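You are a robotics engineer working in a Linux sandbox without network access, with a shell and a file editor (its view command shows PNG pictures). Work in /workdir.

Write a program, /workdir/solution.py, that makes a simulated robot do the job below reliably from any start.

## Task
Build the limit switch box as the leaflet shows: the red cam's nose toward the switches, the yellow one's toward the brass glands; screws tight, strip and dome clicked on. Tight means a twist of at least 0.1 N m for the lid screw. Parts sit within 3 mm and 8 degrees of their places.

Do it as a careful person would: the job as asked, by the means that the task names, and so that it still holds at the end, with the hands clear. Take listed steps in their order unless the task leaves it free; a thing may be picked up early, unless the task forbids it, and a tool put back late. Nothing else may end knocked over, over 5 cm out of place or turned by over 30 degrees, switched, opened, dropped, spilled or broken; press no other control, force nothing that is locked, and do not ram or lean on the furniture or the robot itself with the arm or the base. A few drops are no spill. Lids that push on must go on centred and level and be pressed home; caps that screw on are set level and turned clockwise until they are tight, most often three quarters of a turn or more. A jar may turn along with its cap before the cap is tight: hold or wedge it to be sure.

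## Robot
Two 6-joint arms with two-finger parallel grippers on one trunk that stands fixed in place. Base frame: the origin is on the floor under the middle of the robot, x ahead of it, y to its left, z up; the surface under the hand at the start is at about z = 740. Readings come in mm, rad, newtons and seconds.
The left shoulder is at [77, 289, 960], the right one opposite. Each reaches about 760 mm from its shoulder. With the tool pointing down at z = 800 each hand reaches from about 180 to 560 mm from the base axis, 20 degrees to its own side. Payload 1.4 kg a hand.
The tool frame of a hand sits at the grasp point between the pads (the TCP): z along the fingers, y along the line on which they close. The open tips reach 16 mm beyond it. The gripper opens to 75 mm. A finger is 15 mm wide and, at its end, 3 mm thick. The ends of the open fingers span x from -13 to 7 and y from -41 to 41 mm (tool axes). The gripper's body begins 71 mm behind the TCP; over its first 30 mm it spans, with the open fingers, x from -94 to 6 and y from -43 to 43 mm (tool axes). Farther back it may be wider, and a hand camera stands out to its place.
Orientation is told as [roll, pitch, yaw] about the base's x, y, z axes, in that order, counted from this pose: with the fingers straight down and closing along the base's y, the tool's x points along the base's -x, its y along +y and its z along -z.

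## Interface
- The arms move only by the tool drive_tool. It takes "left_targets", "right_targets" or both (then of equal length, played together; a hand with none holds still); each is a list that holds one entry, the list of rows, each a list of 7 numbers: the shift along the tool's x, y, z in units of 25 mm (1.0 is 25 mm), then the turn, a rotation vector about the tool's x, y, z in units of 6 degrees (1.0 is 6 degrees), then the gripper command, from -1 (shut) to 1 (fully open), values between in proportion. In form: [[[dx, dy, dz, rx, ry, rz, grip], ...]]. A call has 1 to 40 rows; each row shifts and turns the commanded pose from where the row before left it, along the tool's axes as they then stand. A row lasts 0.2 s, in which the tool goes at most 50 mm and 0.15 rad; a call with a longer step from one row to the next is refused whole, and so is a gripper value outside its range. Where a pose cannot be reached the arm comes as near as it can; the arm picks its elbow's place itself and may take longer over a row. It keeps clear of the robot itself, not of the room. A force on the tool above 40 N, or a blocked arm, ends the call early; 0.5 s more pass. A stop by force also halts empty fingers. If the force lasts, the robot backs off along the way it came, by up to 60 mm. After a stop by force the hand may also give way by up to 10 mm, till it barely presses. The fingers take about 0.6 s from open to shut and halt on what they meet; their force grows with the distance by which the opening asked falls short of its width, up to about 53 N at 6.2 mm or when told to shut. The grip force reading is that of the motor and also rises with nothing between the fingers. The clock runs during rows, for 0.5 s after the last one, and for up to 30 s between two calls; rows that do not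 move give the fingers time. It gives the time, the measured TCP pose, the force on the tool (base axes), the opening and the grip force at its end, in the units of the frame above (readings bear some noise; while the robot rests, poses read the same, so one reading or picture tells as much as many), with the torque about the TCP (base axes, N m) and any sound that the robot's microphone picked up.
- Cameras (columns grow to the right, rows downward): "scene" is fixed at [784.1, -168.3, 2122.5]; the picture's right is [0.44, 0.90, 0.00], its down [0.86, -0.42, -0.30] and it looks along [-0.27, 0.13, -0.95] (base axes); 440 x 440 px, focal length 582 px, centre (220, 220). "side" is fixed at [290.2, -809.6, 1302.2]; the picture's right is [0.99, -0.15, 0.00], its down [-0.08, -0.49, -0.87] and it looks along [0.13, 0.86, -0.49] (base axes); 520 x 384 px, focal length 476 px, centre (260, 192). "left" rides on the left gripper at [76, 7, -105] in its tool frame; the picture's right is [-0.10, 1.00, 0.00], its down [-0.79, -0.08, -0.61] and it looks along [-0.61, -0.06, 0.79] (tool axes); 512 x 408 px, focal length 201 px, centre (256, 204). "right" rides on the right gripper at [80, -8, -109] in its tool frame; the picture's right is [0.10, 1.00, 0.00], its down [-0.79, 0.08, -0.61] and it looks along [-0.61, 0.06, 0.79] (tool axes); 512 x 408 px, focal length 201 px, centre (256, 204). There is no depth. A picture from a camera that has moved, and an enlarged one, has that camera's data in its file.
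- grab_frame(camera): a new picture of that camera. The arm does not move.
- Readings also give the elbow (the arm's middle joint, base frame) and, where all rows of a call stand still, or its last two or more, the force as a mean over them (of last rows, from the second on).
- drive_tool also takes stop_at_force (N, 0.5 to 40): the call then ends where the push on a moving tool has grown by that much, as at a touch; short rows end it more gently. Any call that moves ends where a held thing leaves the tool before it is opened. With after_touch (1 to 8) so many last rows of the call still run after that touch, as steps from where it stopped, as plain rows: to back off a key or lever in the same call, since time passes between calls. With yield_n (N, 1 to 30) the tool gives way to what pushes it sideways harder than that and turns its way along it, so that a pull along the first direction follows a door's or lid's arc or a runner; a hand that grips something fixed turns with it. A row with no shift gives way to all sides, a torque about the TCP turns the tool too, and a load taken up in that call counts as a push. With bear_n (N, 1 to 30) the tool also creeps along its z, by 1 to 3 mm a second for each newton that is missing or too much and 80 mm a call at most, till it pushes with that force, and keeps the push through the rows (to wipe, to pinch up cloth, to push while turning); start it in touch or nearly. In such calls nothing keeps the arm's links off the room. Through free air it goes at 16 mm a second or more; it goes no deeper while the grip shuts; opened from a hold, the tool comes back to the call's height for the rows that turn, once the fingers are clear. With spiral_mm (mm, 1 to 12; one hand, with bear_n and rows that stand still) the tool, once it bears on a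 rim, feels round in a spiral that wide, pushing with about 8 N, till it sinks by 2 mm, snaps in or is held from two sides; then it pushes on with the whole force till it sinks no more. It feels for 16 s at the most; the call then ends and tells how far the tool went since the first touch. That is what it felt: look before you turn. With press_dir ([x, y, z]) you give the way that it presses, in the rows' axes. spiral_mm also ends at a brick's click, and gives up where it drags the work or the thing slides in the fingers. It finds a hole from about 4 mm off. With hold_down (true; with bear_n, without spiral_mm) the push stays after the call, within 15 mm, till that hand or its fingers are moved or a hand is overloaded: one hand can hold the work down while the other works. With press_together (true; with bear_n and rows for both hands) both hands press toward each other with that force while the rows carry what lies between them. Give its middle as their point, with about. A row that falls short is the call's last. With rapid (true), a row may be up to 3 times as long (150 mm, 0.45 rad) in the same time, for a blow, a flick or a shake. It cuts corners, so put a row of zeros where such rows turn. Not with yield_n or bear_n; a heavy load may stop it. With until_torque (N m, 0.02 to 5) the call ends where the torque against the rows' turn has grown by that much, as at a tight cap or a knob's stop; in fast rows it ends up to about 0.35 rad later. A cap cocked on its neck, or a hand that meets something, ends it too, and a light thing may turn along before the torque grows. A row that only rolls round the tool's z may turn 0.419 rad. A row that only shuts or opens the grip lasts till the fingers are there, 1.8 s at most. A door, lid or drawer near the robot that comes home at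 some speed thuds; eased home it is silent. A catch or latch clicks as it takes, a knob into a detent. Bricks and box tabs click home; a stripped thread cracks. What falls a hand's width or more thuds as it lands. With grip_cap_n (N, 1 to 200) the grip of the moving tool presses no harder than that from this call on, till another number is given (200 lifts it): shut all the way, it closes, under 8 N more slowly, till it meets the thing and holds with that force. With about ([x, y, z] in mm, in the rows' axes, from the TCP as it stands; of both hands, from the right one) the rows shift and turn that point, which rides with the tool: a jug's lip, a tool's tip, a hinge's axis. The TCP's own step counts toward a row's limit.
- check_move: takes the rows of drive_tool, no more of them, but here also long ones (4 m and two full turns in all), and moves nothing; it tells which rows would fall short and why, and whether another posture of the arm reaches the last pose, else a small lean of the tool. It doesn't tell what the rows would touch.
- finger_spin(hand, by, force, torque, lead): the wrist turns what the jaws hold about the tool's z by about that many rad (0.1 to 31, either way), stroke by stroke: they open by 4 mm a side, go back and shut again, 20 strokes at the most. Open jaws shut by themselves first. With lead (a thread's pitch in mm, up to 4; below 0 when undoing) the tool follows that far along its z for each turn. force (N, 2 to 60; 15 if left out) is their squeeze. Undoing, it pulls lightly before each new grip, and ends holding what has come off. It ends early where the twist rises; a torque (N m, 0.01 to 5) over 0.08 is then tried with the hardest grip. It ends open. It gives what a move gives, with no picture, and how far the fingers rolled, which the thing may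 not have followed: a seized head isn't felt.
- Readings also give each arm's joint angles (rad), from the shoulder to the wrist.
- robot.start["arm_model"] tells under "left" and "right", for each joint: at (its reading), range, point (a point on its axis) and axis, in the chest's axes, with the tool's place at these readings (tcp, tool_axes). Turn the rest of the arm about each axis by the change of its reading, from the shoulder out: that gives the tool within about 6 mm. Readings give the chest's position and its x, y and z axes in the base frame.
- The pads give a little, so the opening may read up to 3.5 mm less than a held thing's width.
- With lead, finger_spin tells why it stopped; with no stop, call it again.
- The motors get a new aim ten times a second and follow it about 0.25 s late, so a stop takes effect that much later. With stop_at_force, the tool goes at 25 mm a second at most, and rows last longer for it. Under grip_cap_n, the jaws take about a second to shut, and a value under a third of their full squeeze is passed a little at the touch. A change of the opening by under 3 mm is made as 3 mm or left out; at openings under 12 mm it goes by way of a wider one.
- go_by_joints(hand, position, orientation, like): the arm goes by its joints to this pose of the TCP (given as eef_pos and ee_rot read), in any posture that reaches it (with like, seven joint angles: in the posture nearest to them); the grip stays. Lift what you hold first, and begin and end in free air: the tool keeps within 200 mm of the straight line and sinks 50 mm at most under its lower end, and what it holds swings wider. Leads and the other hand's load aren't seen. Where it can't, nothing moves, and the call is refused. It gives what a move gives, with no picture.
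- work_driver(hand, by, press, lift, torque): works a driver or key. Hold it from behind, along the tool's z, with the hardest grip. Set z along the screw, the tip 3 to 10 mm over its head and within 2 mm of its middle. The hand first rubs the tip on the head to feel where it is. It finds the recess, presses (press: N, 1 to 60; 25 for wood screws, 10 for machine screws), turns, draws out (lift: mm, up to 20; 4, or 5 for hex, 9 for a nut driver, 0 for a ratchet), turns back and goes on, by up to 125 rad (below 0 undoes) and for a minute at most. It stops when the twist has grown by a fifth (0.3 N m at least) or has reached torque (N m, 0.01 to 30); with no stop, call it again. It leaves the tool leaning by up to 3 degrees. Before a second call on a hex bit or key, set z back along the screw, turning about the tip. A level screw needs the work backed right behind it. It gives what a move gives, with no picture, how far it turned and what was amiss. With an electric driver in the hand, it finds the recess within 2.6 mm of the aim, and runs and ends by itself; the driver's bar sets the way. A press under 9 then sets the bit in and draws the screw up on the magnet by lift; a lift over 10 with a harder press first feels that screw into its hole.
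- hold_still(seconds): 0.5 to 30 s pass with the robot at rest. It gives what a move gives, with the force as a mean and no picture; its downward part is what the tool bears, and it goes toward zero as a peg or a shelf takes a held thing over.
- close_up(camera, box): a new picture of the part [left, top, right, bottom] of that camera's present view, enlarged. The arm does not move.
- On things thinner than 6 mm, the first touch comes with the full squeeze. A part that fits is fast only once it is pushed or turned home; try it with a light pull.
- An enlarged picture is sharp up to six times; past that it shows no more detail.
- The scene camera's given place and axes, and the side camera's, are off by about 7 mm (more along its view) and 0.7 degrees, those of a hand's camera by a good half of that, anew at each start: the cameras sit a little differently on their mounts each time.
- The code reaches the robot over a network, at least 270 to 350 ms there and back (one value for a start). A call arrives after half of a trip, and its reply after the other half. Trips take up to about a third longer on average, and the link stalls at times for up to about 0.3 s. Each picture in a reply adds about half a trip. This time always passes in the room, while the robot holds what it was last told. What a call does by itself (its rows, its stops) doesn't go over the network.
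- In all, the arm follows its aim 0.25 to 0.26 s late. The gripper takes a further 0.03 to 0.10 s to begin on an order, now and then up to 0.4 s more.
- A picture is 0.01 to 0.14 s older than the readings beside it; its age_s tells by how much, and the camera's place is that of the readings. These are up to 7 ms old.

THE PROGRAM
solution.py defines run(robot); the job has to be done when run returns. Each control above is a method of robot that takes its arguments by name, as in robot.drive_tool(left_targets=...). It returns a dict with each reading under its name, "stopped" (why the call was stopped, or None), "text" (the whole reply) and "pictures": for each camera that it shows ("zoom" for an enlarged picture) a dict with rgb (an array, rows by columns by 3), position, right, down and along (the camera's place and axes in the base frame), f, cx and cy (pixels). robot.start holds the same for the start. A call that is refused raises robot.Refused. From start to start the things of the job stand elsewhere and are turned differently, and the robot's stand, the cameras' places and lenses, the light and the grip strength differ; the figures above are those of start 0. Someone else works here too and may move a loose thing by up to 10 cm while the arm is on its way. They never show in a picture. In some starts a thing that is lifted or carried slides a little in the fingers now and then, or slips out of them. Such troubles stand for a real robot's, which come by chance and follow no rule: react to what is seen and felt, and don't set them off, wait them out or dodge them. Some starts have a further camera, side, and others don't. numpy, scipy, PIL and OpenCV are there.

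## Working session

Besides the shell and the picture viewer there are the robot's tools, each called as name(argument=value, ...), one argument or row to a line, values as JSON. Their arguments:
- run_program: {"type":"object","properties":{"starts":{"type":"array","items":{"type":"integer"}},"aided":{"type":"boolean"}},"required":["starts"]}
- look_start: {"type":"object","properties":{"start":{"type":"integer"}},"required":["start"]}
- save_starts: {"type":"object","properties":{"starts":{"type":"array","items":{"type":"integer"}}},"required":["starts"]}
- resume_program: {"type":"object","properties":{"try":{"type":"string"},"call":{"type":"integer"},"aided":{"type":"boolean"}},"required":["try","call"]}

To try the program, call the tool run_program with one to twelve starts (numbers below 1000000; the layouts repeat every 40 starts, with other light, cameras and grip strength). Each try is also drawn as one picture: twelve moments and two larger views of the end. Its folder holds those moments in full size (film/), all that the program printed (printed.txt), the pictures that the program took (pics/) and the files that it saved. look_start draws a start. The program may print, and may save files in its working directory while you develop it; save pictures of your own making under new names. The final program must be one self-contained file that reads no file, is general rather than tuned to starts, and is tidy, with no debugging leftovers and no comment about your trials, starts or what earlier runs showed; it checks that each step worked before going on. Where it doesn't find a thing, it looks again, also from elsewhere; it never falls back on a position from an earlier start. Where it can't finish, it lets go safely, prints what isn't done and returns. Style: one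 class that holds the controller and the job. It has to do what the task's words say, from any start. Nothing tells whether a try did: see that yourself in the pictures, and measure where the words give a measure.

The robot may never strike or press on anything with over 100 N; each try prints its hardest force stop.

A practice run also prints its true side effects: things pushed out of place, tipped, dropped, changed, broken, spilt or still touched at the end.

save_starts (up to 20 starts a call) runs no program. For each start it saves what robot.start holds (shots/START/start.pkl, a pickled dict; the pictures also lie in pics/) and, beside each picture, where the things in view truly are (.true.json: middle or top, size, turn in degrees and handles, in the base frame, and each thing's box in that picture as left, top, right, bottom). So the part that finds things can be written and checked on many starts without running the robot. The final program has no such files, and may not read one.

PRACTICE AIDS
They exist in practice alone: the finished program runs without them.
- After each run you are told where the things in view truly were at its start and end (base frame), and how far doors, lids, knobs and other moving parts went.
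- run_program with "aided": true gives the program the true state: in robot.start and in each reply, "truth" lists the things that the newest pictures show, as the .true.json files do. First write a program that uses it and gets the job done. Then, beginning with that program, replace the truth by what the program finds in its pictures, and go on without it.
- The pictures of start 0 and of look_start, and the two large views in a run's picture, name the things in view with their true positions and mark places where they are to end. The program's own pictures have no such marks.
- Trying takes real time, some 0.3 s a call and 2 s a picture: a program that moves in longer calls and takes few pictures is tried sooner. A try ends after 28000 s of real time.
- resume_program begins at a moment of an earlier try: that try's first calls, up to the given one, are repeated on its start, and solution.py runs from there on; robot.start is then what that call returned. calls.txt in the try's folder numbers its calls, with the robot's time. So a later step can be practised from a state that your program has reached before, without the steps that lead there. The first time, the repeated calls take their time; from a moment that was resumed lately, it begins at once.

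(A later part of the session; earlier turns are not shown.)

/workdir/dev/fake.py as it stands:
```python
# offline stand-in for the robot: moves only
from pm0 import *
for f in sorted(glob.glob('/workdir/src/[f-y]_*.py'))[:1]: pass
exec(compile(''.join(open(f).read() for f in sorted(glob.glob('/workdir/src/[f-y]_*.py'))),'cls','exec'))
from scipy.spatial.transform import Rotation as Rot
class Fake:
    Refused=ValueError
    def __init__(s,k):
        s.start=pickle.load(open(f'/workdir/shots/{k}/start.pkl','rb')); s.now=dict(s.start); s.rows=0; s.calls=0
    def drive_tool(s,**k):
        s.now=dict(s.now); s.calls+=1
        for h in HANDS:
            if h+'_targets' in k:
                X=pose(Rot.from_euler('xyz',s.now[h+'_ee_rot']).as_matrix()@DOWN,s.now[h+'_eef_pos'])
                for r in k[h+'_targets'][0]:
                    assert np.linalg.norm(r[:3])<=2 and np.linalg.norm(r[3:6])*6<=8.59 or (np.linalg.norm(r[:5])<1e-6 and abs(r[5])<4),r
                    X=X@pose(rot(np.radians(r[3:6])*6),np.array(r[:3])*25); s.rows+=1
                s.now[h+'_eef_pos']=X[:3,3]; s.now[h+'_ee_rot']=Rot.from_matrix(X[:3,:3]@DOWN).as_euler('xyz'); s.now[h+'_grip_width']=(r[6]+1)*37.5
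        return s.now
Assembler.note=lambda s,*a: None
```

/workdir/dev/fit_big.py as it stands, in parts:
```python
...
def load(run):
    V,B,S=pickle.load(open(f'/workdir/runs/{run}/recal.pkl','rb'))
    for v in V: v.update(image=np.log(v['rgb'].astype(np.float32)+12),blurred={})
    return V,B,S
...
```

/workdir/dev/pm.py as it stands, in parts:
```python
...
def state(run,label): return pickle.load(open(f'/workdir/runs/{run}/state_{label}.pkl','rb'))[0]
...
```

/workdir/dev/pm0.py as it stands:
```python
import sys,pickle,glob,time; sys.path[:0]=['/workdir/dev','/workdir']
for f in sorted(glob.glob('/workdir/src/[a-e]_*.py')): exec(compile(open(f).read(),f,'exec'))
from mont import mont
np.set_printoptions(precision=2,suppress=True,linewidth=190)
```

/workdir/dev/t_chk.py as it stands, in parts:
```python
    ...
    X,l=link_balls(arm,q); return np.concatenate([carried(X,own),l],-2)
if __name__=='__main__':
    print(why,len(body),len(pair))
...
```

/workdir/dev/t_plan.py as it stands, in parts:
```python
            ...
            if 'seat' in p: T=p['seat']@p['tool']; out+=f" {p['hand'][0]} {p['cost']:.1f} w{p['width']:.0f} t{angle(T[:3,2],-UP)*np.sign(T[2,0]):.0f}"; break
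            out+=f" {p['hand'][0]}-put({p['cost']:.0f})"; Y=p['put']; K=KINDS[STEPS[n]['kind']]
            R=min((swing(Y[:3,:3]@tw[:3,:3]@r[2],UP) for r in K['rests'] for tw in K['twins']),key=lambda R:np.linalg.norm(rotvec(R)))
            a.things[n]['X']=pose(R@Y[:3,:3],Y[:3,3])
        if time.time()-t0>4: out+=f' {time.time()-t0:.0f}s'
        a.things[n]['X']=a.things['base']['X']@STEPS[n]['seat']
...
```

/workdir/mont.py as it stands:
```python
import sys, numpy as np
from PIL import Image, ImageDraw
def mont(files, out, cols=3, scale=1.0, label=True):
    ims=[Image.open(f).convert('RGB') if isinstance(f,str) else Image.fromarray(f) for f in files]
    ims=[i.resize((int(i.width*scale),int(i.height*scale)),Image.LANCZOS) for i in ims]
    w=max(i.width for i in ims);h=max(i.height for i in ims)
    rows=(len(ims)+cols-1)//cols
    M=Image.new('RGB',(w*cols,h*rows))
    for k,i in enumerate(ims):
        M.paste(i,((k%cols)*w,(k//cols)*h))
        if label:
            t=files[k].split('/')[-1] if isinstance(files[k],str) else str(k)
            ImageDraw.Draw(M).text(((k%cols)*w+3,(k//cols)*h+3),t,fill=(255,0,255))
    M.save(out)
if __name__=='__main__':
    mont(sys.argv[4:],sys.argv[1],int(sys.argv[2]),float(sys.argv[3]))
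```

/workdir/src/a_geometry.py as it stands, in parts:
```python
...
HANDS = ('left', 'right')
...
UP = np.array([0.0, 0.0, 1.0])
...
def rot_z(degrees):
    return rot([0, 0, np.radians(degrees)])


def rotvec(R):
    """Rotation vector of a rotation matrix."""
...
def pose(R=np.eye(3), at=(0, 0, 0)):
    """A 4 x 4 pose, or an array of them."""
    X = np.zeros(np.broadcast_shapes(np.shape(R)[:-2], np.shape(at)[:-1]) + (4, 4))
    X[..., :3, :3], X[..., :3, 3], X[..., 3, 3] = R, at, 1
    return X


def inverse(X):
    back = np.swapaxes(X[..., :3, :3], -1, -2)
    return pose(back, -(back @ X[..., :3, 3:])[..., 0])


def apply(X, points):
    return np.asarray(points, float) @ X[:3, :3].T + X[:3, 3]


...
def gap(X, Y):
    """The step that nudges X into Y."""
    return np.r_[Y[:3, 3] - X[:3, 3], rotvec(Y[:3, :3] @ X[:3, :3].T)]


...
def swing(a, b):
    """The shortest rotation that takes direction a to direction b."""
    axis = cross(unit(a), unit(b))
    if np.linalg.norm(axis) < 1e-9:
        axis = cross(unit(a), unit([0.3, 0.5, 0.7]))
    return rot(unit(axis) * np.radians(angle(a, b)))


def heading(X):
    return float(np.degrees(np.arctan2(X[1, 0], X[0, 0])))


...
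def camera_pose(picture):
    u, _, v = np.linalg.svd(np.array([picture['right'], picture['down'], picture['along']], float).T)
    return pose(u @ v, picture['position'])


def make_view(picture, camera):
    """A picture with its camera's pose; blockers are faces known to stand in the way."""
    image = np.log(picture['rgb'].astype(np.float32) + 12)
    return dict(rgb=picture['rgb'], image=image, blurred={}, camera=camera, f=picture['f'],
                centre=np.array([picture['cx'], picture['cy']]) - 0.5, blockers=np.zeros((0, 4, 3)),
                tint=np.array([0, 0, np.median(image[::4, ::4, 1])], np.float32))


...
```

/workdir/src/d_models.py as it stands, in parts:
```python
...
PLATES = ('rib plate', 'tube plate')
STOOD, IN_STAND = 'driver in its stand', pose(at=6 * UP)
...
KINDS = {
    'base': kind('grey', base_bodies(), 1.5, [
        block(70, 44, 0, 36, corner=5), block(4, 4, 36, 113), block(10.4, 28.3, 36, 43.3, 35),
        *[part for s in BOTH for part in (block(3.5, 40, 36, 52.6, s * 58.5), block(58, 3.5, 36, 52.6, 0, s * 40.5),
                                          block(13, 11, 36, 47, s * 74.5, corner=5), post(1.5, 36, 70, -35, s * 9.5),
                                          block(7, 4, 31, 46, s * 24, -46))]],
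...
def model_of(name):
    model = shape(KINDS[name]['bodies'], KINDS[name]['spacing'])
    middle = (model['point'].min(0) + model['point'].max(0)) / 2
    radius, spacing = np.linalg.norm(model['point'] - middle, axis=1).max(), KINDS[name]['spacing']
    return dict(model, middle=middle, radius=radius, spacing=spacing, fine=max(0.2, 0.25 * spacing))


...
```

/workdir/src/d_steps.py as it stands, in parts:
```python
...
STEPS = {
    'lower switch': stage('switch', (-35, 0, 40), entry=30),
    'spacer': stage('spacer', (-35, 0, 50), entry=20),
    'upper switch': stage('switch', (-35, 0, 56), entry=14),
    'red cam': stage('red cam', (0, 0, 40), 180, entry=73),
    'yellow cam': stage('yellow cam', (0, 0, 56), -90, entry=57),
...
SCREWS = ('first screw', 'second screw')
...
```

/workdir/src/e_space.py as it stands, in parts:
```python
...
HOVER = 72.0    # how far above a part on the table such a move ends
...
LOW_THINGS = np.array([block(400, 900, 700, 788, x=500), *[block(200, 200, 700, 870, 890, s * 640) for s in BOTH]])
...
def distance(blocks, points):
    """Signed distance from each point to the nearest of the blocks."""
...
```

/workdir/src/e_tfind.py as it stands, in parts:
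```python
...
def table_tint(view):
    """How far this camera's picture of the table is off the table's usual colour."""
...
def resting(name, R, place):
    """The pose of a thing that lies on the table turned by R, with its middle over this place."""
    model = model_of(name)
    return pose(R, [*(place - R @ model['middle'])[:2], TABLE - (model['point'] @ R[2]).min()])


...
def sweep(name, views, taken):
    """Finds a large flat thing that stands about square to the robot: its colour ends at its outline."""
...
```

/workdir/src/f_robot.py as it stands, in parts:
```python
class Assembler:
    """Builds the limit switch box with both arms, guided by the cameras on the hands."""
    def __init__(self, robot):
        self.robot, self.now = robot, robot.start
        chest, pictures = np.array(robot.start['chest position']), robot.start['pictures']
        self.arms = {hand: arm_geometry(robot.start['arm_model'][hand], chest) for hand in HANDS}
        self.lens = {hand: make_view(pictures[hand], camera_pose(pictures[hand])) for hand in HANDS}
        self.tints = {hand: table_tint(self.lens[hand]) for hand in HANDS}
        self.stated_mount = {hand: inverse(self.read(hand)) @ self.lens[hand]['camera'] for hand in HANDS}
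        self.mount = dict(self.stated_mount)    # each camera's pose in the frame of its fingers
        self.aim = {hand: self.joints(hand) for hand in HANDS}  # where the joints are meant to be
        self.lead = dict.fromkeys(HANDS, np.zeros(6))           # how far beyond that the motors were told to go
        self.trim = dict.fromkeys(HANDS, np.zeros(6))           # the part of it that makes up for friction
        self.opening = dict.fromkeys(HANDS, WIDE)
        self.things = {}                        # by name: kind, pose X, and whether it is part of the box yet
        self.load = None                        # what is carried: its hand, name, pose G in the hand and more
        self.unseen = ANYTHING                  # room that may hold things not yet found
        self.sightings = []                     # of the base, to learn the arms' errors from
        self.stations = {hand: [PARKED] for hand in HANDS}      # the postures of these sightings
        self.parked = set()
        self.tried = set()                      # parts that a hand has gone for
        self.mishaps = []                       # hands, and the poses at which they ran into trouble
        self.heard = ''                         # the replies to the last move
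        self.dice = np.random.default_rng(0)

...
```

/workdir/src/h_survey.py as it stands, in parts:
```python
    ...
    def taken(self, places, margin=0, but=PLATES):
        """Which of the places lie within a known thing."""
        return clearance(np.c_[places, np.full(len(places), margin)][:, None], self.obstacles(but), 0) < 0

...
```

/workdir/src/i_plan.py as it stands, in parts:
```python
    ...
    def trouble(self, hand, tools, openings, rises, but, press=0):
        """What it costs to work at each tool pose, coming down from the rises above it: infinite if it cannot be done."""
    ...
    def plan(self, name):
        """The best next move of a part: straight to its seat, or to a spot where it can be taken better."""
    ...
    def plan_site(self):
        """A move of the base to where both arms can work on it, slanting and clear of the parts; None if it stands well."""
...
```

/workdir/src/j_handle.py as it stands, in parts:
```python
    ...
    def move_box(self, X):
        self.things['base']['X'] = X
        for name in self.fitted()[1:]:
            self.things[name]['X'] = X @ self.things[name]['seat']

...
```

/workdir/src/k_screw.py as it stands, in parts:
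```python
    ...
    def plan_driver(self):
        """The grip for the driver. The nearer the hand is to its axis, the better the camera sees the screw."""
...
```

```bash
cd /workdir/dev; cat t_leaf.py | head -30; python3 - <<'E'
import json,glob
for k in range(40):
    seen={}
    for f in sorted(glob.glob(f'/workdir/shots/{k}/pics/*.true.json')):
        for t in json.load(open(f)): seen[(t['name'],str(t['centre']))]=t
    names=[n for n,_ in seen]
    need={'switch box base':1,'micro switch':2,'switch spacer':1,'red cam':1,'yellow cam':1,'switch box lid':1,'beacon drum':1,'terminal strip':1,'lid screw':2,'clear dome':1,'electric cross screwdriver':1,'leaflet':1}
    miss=[n for n,c in need.items() if names.count(n)!=c]
    print(k,miss,[(t['name'][:9],t['tilt']) for t in seen.values() if t.get('tilt',0)>10 and not (t['name']=='lid screw' and 75<t['tilt']<81)])
E
```

```text
import sys; sys.path.insert(0,'/workdir/dev')
from fit_big import *
from fake import Assembler, Fake
ims=[]
for run in RUNS:
    k=int(run[9:]); V,B,S=load(run); T=truth(k); a=Assembler(Fake(k))
    tint={h:table_tint(a.lens[h]) for h in HANDS}
    for v in V: v['tint'][:2]=tint[v['hand']]
    C=[v for v in V if v['tag']=='tall']; t=T['leaflet'][0]
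    taken=lambda P: clearance(np.c_[P,np.zeros(len(P))][:,None],a.obstacles()[1:],0)<0
    t0=time.time(); s,X=sweep('leaflet',C,taken); print(run,round(s,2),(apply(X,model_of('leaflet')['middle'])-t['centre']).round(0),round(heading(X)-t['yaw']-90),time.time()-t0)
    ims.append(draw(model_of('leaflet'),X,C[1],1))
    C=[v for v in V if v['tag']=='cell']
    for n in ('rib plate','tube plate'):
        t0=time.time(); s,X=sweep(n,C,taken); a.things[n]=dict(kind=n,X=X); print('   ',n,round(s,2),X[:3,3].round(0),round(heading(X)),time.time()-t0)
        v=min(C,key=lambda v:np.linalg.norm(v['point']-X[:3,3])); ims.append(draw(model_of(n),X,v,1))
mont(ims,'/tmp/a.png',5,.55)Traceback (most recent call last):
  File "<stdin>", line 5, in <module>
TypeError: string indices must be integers, not 'str'
```

```bash
cd /workdir/dev; python3 - <<'E'
import json,glob
print(json.load(open('/workdir/shots/0/pics/000_scene.true.json')).keys())
for k in range(40):
    seen={}
    for f in sorted(glob.glob(f'/workdir/shots/{k}/pics/*.true.json')):
        for t in json.load(open(f))['things']: seen[(t['name'],str(t['centre']))]=t
    names=[n for n,_ in seen]
    need={'switch box base':1,'micro switch':2,'switch spacer':1,'red cam':1,'yellow cam':1,'switch box lid':1,'beacon drum':1,'terminal strip':1,'lid screw':2,'clear dome':1,'electric cross screwdriver':1,'leaflet':1}
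    miss=[n for n,c in need.items() if names.count(n)!=c]
    print(k,*miss,*[(t['name'][:9],t['tilt']) for t in seen.values() if t.get('tilt',0)>10 and not (t['name']=='lid screw' and 75<t['tilt']<81)],end=' ; ')
E
export OMP_NUM_THREADS=1; python3 - <<'E'
from pm import *
for run in sorted(glob.glob('/workdir/runs/035*/state_find_the_things.pkl')):
    S=pickle.load(open(run,'rb'))[0]; print(run[18:25],*[(n[:4],S['things'][n]['X'][:2,3].round(),round(heading(S['things'][n]['X']))) for n in (*PLATES,'leaflet','stand') if n in S['things']])
E
```

```text
dict_keys(['time_s', 'things'])
0 ('micro swi', 14) ('clear dom', 15) ; 1 ('micro swi', 16) ; 2 ; 3 ; 4 leaflet ; 5 leaflet ; 6 leaflet ('red cam', 26) ; 7 lid screw leaflet ('beacon dr', 15) ; 8 lid screw leaflet ; 9 lid screw leaflet ; 10 leaflet ; 11 lid screw leaflet ; 12 ; 13 ; 14 ; 15 leaflet ('terminal ', 90) ('lid screw', 180) ; 16 leaflet ('clear dom', 15) ; 17 ('micro swi', 14) ('yellow ca', 90) ; 18 leaflet ('micro swi', 20) ('terminal ', 14) ; 19 leaflet ('lid screw', 90) ; 20 leaflet ('yellow ca', 28) ; 21 leaflet ('clear dom', 13) ; 22 lid screw ; 23 leaflet ('yellow ca', 30) ; 24 ('beacon dr', 13) ('clear dom', 11) ; 25 ; 26 leaflet ('red cam', 28) ; 27 electric cross screwdriver leaflet ('clear dom', 11) ; 28 leaflet ('red cam', 25) ('terminal ', 11) ; 29 leaflet ('micro swi', 22) ; 30 ('clear dom', 11) ; 31 leaflet ('switch sp', 24) ; 32 leaflet ('clear dom', 14) ; 33 leaflet ; 34 leaflet ; 35 leaflet ('red cam', 28) ('terminal ', 13) ; 36 leaflet ; 37 ; 38 lid screw leaflet ; 39 lid screw leaflet ('clear dom', 15) ; start41 ('rib ', array([390., 345.]), 3) ('tube', array([ 465., -162.]), 1) ('leaf', array([644., 112.]), -4) ('stan', array([542., 348.]), 2)
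start43 ('rib ', array([359., 228.]), 0) ('tube', array([ 411., -279.]), 0) ('leaf', array([581.,  72.]), -5) ('stan', array([508., 225.]), 180)
start44 ('rib ', array([360., 218.]), -2) ('tube', array([ 399., -296.]), -2) ('leaf', array([563.,  70.]), -4) ('stan', array([514., 208.]), -2)
start48 ('rib ', array([431., 136.]), -5) ('tube', array([ 440., -378.]), -5) ('leaf', array([ 651., -141.]), -2) ('stan', array([582., 120.]), -5)
start50 ('rib ', array([482., 129.]), -5) ('tube', array([ 488., -383.]), -5) ('leaf', array([ 686., -124.]), -5) ('stan', array([631., 110.]), 175)
start52 ('rib ', array([356., 226.]), 0) ('tube', array([ 411., -284.]), 0) ('leaf', array([598., -92.]), 9) ('stan', array([506., 224.]), -180)
start53 ('rib ', array([437., 226.]), -7) ('tube', array([ 426., -286.]), -7) ('leaf', array([ 646., -145.]), -4) ('stan', array([584., 204.]), -8)
start54 ('rib ', array([320., 289.]), 2) ('tube', array([ 391., -220.]), 1) ('leaf', array([585.,  61.]), 13) ('stan', array([471., 292.]), -178)
```

```bash
cd /workdir/dev; cat > t_lay.py <<'E'
from pm import *
from fake import Assembler, Fake
import fake, json
NAMES = {'switch box base': 'base', 'micro switch': 'switch', 'switch spacer': 'spacer', 'terminal strip': 'strip', 'switch box lid': 'lid',
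         'lid screw': 'screw', 'beacon drum': 'drum', 'clear dome': 'dome', 'electric cross screwdriver': 'driver', 'red cam': 'red cam',
         'yellow cam': 'yellow cam', 'leaflet': 'leaflet'}
ST=[pickle.load(open(f,'rb'))[0] for f in sorted(glob.glob('/workdir/runs/035*/state_find_the_things.pkl'))]
def layout(k,e=0):
    seen={}
    for f in sorted(glob.glob(f'/workdir/shots/{k}/pics/*.true.json')):
        for t in json.load(open(f))['things']:
            if t['name'] in NAMES: seen[(t['name'],str(t['centre']))]=t
    T={}
    for t in seen.values(): T.setdefault(NAMES[t['name']],[]).append(t)
    a=Assembler(Fake(k)); S=ST[(k+e)%len(ST)]; a.unseen=LOW_THINGS; a.mount=S['mount']
    for h in HANDS: a.arms[h]['errors']=S['arms'][h]['errors']
    th=a.things
    b=T['base'][0]; th['base']=dict(kind='base',X=pose(rot_z(b['yaw']),[*b['centre'][:2],740]))
    if 'driver' in T:
        d=T['driver'][0]; y=(d['yaw']+90+90)%180-90; X=pose(rot_z(y),[*d['centre'][:2],740])
        th['stand']=dict(kind='stand',X=X); th['driver']=dict(kind='driver',X=X@IN_STAND)
        th['rib plate']=dict(kind='rib plate',X=X@pose(at=(-150,0,0))); th['tube plate']=dict(kind='tube plate',X=X@pose(at=(-97,-511,0)))
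    if 'leaflet' in T:
        t=T['leaflet'][0]; R=rot_z(t['yaw']+90); th['leaflet']=dict(kind='leaflet',X=pose(R,np.r_[t['centre'][:2],740]-100*R[:,0]))
    else:
        P=a.robot.start['pictures']; V=[make_view(P[c],camera_pose(P[c])) for c in ('scene','side')]
        for v in V: v['tint'][:2]=table_tint(v)
        s,X=sweep('leaflet',V,lambda p:a.taken(p)|(p[:,0]<520))
        th['leaflet']=dict(kind='leaflet',X=X,s=s)
    rng=np.random.default_rng(k)
    for n,s in STEPS.items():
        K=s['kind']
        if not T.get(K): continue
        t=T[K].pop(0); R=rot_z(t['yaw'])@KINDS[K]['rests'][int(t['tilt']>85 and (K!='screw' or t['tilt']>170))]
        X=resting(K,R,np.array(t['centre'])); X[2,3]+=max(0,t['centre'][2]-apply(X,model_of(K)['middle'])[2]); th[n]=dict(kind=K,X=X)
    return a
def site(a):
    for _ in range(3):
        p=a.plan_site()
        if not p: break
        a.move_box(p['put'])
    X=a.things['base']['X']; return f" [{X[0,3]:.0f},{X[1,3]:.0f},{heading(X):.0f}]"
def step(a,n):
    out=''; bad=False
    for k in range(4):
        try: p=a.plan(n)
        except RuntimeError as e: out+=f" NONE@{a.things[n]['X'][:2,3].round()}"; bad=True; break
        if 'seat' in p: out+=f" {p['hand'][0]}{p['cost']:.0f}"; break
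        out+=f" {p['hand'][0]}-put({p['cost']:.0f})"; Y=p['put']; K=KINDS[STEPS[n]['kind']]
        R=min((swing(Y[:3,:3]@tw[:3,:3]@r[2],UP) for r in K['rests'] for tw in K['twins']),key=lambda R:np.linalg.norm(rotvec(R)))
        a.things[n]['X']=pose(R@Y[:3,:3],Y[:3,3])
    a.things[n].update(X=a.things['base']['X']@STEPS[n]['seat'],seat=STEPS[n]['seat'])
    return f' |{n}:'+out if bad or k>1 or p['cost']>8 else ' |'+out.replace(' ','').replace('-put','')
if __name__=='__main__':
  for k in map(int,sys.argv[1:]):
    t0=time.time(); a=layout(k); out=site(a)
    for n in STEPS:
        if n=='lid': out+=site(a)
        if n=='drum' and 'driver' in a.things:
            try: p=a.plan_driver(); out+=f" DRV {p['hand'][0]}{p['cost']:.1f}"
            except RuntimeError: out+=' DRV NONE'
        if n in a.things: out+=step(a,n)
    print(k,out,f'{time.time()-t0:.0f}s',flush=True)
E
export OMP_NUM_THREADS=1 OPENBLAS_NUM_THREADS=1; (python3 t_lay.py $(seq 0 19) > /tmp/l1.txt 2>&1 &  python3 t_lay.py $(seq 20 39) > /tmp/l2.txt 2>&1; wait); cat /tmp/l1.txt /tmp/l2.txt
```

```text
Still running in the background as job /tmp/bash_jobs.1000/568ec60fbf4f (pid 6946).
```

```bash
cat /tmp/l1.txt /tmp/l2.txt
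```

```text
0  [420,50,25] |l1 |l2 |l1 |l2 |l1 |l1 [420,50,25] |r1 |r(9)l3 |r(9)r3 DRV l1.8 |r1 |r1 35s
1  [430,60,-155] |l1 |r3 |l1 |l0 |l3 |l2 [430,60,-155] |r4 |l3 |second screw: NONE@[246.  45.] DRV l1.9 |r2 |r1 29s
2  [300,140,25] |l1 |l2 |l1 |l2 |l1 |l1 [300,140,25] |r1 |l3 |second screw: r10 DRV l2.2 |r2 |l0 28s
3  [312,-62,15] |l1 |spacer: NONE@[221. 296.] |l1 |l0 |l2 |l1 [312,-62,15] |r0 |r3 |second screw: r-put(35) r-put(35) r-put(35) r-put(35) DRV l1.7 |r0 |r0 33s
4  [370,-70,-140] |l2 |r(9)r2 |l1 |l2 |l2 |r2 [350,20,-155] |r0 |r(8)l3 |l4 DRV l1.6 |r0 |r0 33s
5  [390,-110,25] |l4 |l7 |l4 |r0 |l3 |r1 [390,-110,25] |r0 |r5 |r4 DRV l3.4 |r0 |r0 26s
6  [360,-50,25] |l1 |l3 |l1 |l0 |l1 |r3 [360,-50,25] |r1 |first screw: NONE@[272.   5.] |r(9)l3 DRV l2.2 |r0 |r0 33s
7  [350,20,25] |l1 |l2 |l1 |l0 |l1 |r1 [350,20,25] |r0 |r(9)l3 DRV l2.5 |r1 |r0 22s
8  [350,-50,-155] |l1 |l2 |l1 |l1 |r(7)r1 |strip: NONE@[674. 167.] [350,-50,-155] |r0 |r(9)l4 DRV l2.3 |r0 |r0 32s
9  [350,-70,-155] |l1 |l3 |l1 |l2 |l1 |l1 [350,-70,-155] |r0 DRV l3.1 |r0 |l2 22s
10  [300,30,25] |l1 |r2 |l0 |r0 |r5 |l1 [300,30,25] |r1 |r6 |second screw: l-put(35) l-put(35) l-put(35) l-put(35) DRV l3.8 |r0 |r0 36s
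11  [357,132,4] |l2 |l2 |l1 |l(6)l0 |l1 |l4 [357,132,4] |r2 |l4 DRV l2.9 |l1 |l0 30s
12  [458,-98,-147] |l(7)r1 |spacer: NONE@[546.  35.] |r2 |l(5)r1 |r1 |r1 [350,20,-155] |r0 |first screw: NONE@[226. -34.] |l3 DRV l1.6 |r0 |r0 33s
13  [340,-40,-155] |l1 |r2 |l1 |l0 |l2 |l(6)l1 [340,-40,-155] |r0 |l3 |l3 DRV l2.2 |r0 |r0 35s
14  [380,90,25] |l1 |r(10)l2 |l3 |l2 |l1 |l2 [380,90,25] |r1 |l3 |l3 DRV l2.2 |r1 |r2 34s
15  [310,190,25] |l1 |l(9)l2 |l1 |l0 |l1 |strip: NONE@[498. 472.] [310,190,25] |l0 |l3 |second screw: r-put(50) l-put(40) l-put(9) l4 DRV l1.9 |l0 |r2 53s
16  [310,20,-155] |l2 |l2 |l1 |l0 |l1 |r(6)l2 [310,20,-155] |r1 |first screw: r10 |r6 DRV l1.7 |r0 |r0 32s
20  [470,0,-155] |l3 |r4 |r4 |l1 |l(7)l2 |strip: NONE@[595. 260.] [470,0,-155] |r1 |l3 |second screw: r-put(35) r-put(35) r-put(35) r-put(35) DRV l3.7 |r1 |r1 41s
21  [350,50,25] |l1 |l2 |l1 |l2 |l1 |l1 [350,50,25] |r1 |l(9)l3 |l3 DRV l2.2 |l0 |r0 34s
22  [360,20,-155] |l1 |l1 |l2 |l(5)l0 |l1 |r1 [360,20,-155] |r0 |r(9)l3 DRV l1.8 |r0 |r0 34s
23  [320,-10,-155] |l1 |l2 |l1 |l1 |l5 |l1 [320,-10,-155] |r1 |first screw: l-put(16) r10 |l3 DRV l1.6 |r0 |r0 30s
24  [360,10,25] |l1 |r2 |l1 |red cam: NONE@[177. 302.] |l1 |strip: NONE@[176. -20.] [360,10,25] |r0 |r(9)l4 |r(9)l3 DRV l1.8 |r0 |r0 38s
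25  [312,-33,-152] |l2 |l3 |l1 |l0 |l1 |l2 [312,-33,-152] |r0 |r(12)r6 |r4 DRV l1.8 |l1 |r0 31s
26  [290,-70,25] |l1 |l2 |l1 |r0 |r1 |l1 [290,-70,25] |r1 |r3 |second screw: r-put(35) r-put(35) r-put(35) r-put(35) DRV l2.3 |r0 |r1 32s
27  [290,80,-155] |l1 |l2 |l1 |l1 |l1 |l3 [290,80,-155] |r(5)r0 |first screw: l-put(35) l-put(35) l-put(35) l-put(35) |r(8)l3 |r4 |r0 26s
28  [480,100,-155] |l2 |l(8)l3 |l2 |l1 |l2 |l1 [420,90,-155] |r2 |r3 |l3 DRV l2.6 |l0 |l0 33s
29  [420,100,-155] |l1 |l2 |l1 |l1 |l(6)l1 |l1 [420,100,-155] |r(7)r2 |l3 |r(9)l3 DRV l2.1 |l0 |r2 36s
30  [400,70,-155] |l1 |l2 |l1 |l3 |r2 |l2 [400,70,-155] |r1 |l3 |r(9)l3 DRV l1.8 |l0 |r1 31s
31  [300,-10,25] |l1 |l2 |l1 |l(6)l0 |l3 |l1 [300,-10,25] |r1 |l3 |second screw: l-put(35) l-put(35) r-put(16) r10 DRV l2.5 |r0 |r0 34s
32  [390,-50,25] |l1 |l2 |l1 |r0 |r2 |r1 [390,-50,25] |r0 |r(9)l3 |r5 DRV l2.1 |l1 |r0 34s
33  [360,-20,25] |l1 |l2 |l1 |l0 |l1 |l2 [360,-20,25] |r1 |r(8)l3 |r(10)l3 DRV l1.9 |r0 |r0 37s
34  [350,50,25] |l1 |l4 |l2 |l0 |l1 |l(6)l1 [350,50,25] |r2 |r(8)l3 |r(8)l3 DRV l2.5 |l2 |r1 31s
35  [290,60,25] |lower switch: NONE@[382. 269.] |l2 |l1 |l1 |l1 |l1 [290,60,25] |r0 |r(8)l3 |second screw: l-put(35) l-put(35) l-put(35) l-put(35) DRV l1.8 |r0 |r0 49s
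```

```bash
cd /workdir/dev; tail -n 3 /tmp/l1.txt; tail -n 4 /tmp/l2.txt; export OMP_NUM_THREADS=1; python3 - <<'E'
from t_lay import *
for s in (41,43,44,48,50,52,53,54):
    S=state(f'035_start{s}','find_the_things'); a=layout(s-40)
    for n in SCREWS:
        X=S['things'][n]['X']
        m=[a.things[k]['X'] for k in SCREWS if k in a.things and np.linalg.norm(a.things[k]['X'][:3,3]-X[:3,3])<30]
        if m: print(s,X[:3,3].round(),round(np.degrees(np.arctan2(X[1,2],X[0,2]))),round(np.degrees(np.arctan2(m[0][1,2],m[0][0,2]))),end=' ; ')
    print(gap(S['things']['leaflet']['X'],a.things['leaflet']['X'])[[0,1,5]])
E
```

```text
15  [310,190,25] |l1 |l(9)l2 |l1 |l0 |l1 |strip: NONE@[498. 472.] [310,190,25] |l0 |l3 |second screw: r-put(50) l-put(40) l-put(9) l4 DRV l1.9 |l0 |r2 53s
16  [310,20,-155] |l2 |l2 |l1 |l0 |l1 |r(6)l2 [310,20,-155] |r1 |first screw: r10 |r6 DRV l1.7 |r0 |r0 32s
17  [320,-60,-155] |l1 |r2 |l1 |l0 |yellow cam: l-put(50) l-put(10) l1 |r1 [320,-60,-155] |r0 |l5 |r3 DRV l1.9 |r0 |r0 56s
33  [360,-20,25] |l1 |l2 |l1 |l0 |l1 |l2 [360,-20,25] |r1 |r(8)l3 |r(10)l3 DRV l1.9 |r0 |r0 37s
34  [350,50,25] |l1 |l4 |l2 |l0 |l1 |l(6)l1 [350,50,25] |r2 |r(8)l3 |r(8)l3 DRV l2.5 |l2 |r1 31s
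35  [290,60,25] |lower switch: NONE@[382. 269.] |l2 |l1 |l1 |l1 |l1 [290,60,25] |r0 |r(8)l3 |second screw: l-put(35) l-put(35) l-put(35) l-put(35) DRV l1.8 |r0 |r0 49s
36  [380,-140,25] |l(6)r1 |l(8)r2 |l(6)r1 |r0 |l(5)r1 |r4 [380,-140,25] |r1 |r5 |second screw: r-put(16) r-put(9) r4 DRV l3.1 |r0 |r0 38s
41 [243.  44. 742.] -37 -163 ; 41 [316.  20. 742.] 83 -149 ; [-17.93   9.35  -0.  ]
43 [ 257. -423.  743.] 146 -87 ; 43 [ 351. -421.  744.] -109 124 ; [-1.23 11.95  0.01]
44 [ 380. -265.  752.] -14 113 ; 44 [474. -79. 743.] -24 102 ; [-12.99  -7.75  -0.01]
48 [ 272. -411.  740.] -158 75 ; [-4.09  0.8  -0.02]
50 [403. -14. 744.] -132 102 ; [25.52  1.02  0.02]
52 [219. -47. 745.] 114 -121 ; 52 [298. -92. 742.] -41 -170 ; [ 0.84 -8.06 -0.04]
53 [328. 102. 741.] -48 -173 ; 53 [460.  43. 742.] 80 -152 ; [-6.21 13.81  0.04]
54 [304. -64. 745.] 3 -126 ; 54 [290.   1. 745.] 179 -55 ; [ 0.78 -9.24 -0.02]
```

```bash
cd /workdir/dev; export OMP_NUM_THREADS=1 OPENBLAS_NUM_THREADS=1; tail -n 2 /tmp/l1.txt; tail -n 3 /tmp/l2.txt; sed -i "s/R=rot_z(t\['yaw'\])@KINDS\[K\]/R=rot_z(t['yaw']+(K=='screw')*127*(1-2*(e%2)))@KINDS[K]/" t_lay.py; cat > t_none.py <<'E'
from t_lay import *
from scipy.spatial.transform import Rotation as Rot
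R=Rot.random(150000,random_state=0).as_matrix(); R=R[R[:,2,2]<-0.4]
for k,n in [(1,'second screw'),(3,'spacer'),(6,'first screw'),(8,'strip'),(12,'spacer'),(12,'first screw'),(15,'strip'),(20,'strip'),(24,'red cam'),(24,'strip'),(35,'lower switch')]:
    a=layout(k); site(a)
    for m in STEPS:
        if m==n: break
        a.things[m].update(X=a.things['base']['X']@STEPS[m]['seat'],seat=STEPS[m]['seat'])
    X=a.things[n]['X']; K=STEPS[n]['kind']; c=apply(X,KINDS[K]['grips'][0][0])
    near=sorted((round(float(distance(KINDS[t['kind']]['blocks'],apply(inverse(t['X']),c)))),m) for m,t in a.things.items() if m!=n)[:3]
    print(k,n,c.round(),'head',round(heading(X)),near)
    T=pose(R,c-12*R[:,:,2])
    for h in HANDS:
      for w in (0,KINDS[K]['grips'][0][2]+11):
        cost=a.trouble(h,T,w,(0,HOVER,10,30),[n]); ok=np.isfinite(cost)
        y=R[ok][:,:,1]; yaw=(np.degrees(np.arctan2(y[:,1],y[:,0]))-heading(X))%180; lean=np.abs(np.degrees(np.arcsin(y[:,2])))
        if ok.any(): print('   ',h,w,ok.sum(),'least lean per 15deg of closing dir:',[int(lean[(yaw+7.5)%180//15==b].min()) if ((yaw+7.5)%180//15==b).any() else '-' for b in range(12)])
E
python3 t_none.py | tr -d "'"
```

```text
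16  [310,20,-155] |l2 |l2 |l1 |l0 |l1 |r(6)l2 [310,20,-155] |r1 |first screw: r10 |r6 DRV l1.7 |r0 |r0 32s
17  [320,-60,-155] |l1 |r2 |l1 |l0 |yellow cam: l-put(50) l-put(10) l1 |r1 [320,-60,-155] |r0 |l5 |r3 DRV l1.9 |r0 |r0 56s
34  [350,50,25] |l1 |l4 |l2 |l0 |l1 |l(6)l1 [350,50,25] |r2 |r(8)l3 |r(8)l3 DRV l2.5 |l2 |r1 31s
35  [290,60,25] |lower switch: NONE@[382. 269.] |l2 |l1 |l1 |l1 |l1 [290,60,25] |r0 |r(8)l3 |second screw: l-put(35) l-put(35) l-put(35) l-put(35) DRV l1.8 |r0 |r0 49s
36  [380,-140,25] |l(6)r1 |l(8)r2 |l(6)r1 |r0 |l(5)r1 |r4 [380,-140,25] |r1 |r5 |second screw: r-put(16) r-put(9) r4 DRV l3.1 |r0 |r0 38s
1 second screw [243.  38. 746.] head -36 [(110, base), (113, lid), (121, first screw)]
    left 0 842 least lean per 15deg of closing dir: [0, 0, 0, 0, 0, 1, 0, 11, -, -, -, 1]
    left 22 93 least lean per 15deg of closing dir: [0, 0, 0, 0, 0, -, 0, -, -, -, -, -]
    right 0 550 least lean per 15deg of closing dir: [0, 0, 0, 0, 0, 1, 0, 4, -, -, -, 1]
    right 22 77 least lean per 15deg of closing dir: [0, 0, 0, 0, 0, -, 0, -, -, -, -, -]
3 spacer [221. 296. 744.] head -67 [(54, rib plate), (191, upper switch), (251, yellow cam)]
6 first screw [265.   7. 746.] head -111 [(48, base), (64, lid), (84, rib plate)]
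    left 0 403 least lean per 15deg of closing dir: [40, 37, 0, 0, 0, 0, 0, 0, 5, 53, 50, 44]
    left 22 88 least lean per 15deg of closing dir: [-, -, 0, 0, 0, 0, 0, -, -, -, -, -]
    right 0 447 least lean per 15deg of closing dir: [-, -, -, 0, 0, 0, 0, 0, 0, 0, 5, 19]
    right 22 128 least lean per 15deg of closing dir: [-, -, -, 0, -, 0, 0, 0, 0, 0, 5, -]
8 strip [674. 167. 750.] head -127 [(56, stand), (95, leaflet), (103, driver)]
    left 0 130 least lean per 15deg of closing dir: [0, 0, 9, 44, 54, 56, 46, 43, 25, 12, 3, 1]
    left 25 17 least lean per 15deg of closing dir: [4, 5, 9, -, -, -, -, -, -, 12, 3, 1]
12 spacer [546.  35. 744.] head -138 [(30, leaflet), (80, base), (118, stand)]
12 first screw [228. -41. 746.] head 6 [(89, second screw), (110, dome), (160, base)]
    left 0 782 least lean per 15deg of closing dir: [0, 0, 1, 3, 33, 45, -, -, 1, 1, 1, 0]
    left 22 53 least lean per 15deg of closing dir: [0, 0, -, -, -, -, -, -, -, -, 1, 0]
    right 0 742 least lean per 15deg of closing dir: [0, 0, 1, 10, -, -, -, 36, 24, 9, 0, 0]
    right 22 37 least lean per 15deg of closing dir: [0, -, -, -, -, -, -, -, -, -, 0, 0]
15 strip [508. 473. 747.] head 9 [(22, rib plate), (35, stand), (95, driver)]
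    left 0 3429 least lean per 15deg of closing dir: [0, 0, 0, 0, 0, 0, 0, 0, 0, 0, 0, 0]
    left 25 166 least lean per 15deg of closing dir: [0, 0, 0, 0, -, -, 2, 1, 0, 0, 0, 0]
20 strip [595. 260. 750.] head -34 [(32, stand), (84, driver), (86, rib plate)]
    left 0 2578 least lean per 15deg of closing dir: [6, 12, 4, 0, 0, 0, 0, 0, 0, 0, 0, 0]
    left 25 471 least lean per 15deg of closing dir: [10, 12, 4, 0, 0, 0, 0, 0, 5, 8, 6, 6]
24 red cam [177. 300. 748.] head -86 [(47, rib plate), (236, yellow cam), (251, stand)]
    left 0 425 least lean per 15deg of closing dir: [-, -, -, 42, 39, 34, 32, 22, 31, 46, -, -]
24 strip [176. -20. 750.] head -141 [(105, base), (123, rib plate), (143, lower switch)]
    left 0 281 least lean per 15deg of closing dir: [15, 17, -, -, -, -, -, 26, 21, 26, 25, 20]
    right 0 94 least lean per 15deg of closing dir: [-, -, -, -, -, -, -, -, 26, 27, 28, 27]
35 lower switch [382. 268. 753.] head -95 [(5, rib plate), (58, upper switch), (98, red cam)]
    left 0 592 least lean per 15deg of closing dir: [0, 11, 0, 0, 0, 0, 0, 0, 0, 0, 0, 0]
    left 39 4 least lean per 15deg of closing dir: [0, -, -, -, 0, -, -, -, -, -, 0, 0]
    right 0 140 least lean per 15deg of closing dir: [30, 49, -, -, -, -, -, -, 49, 31, 31, 29]
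```

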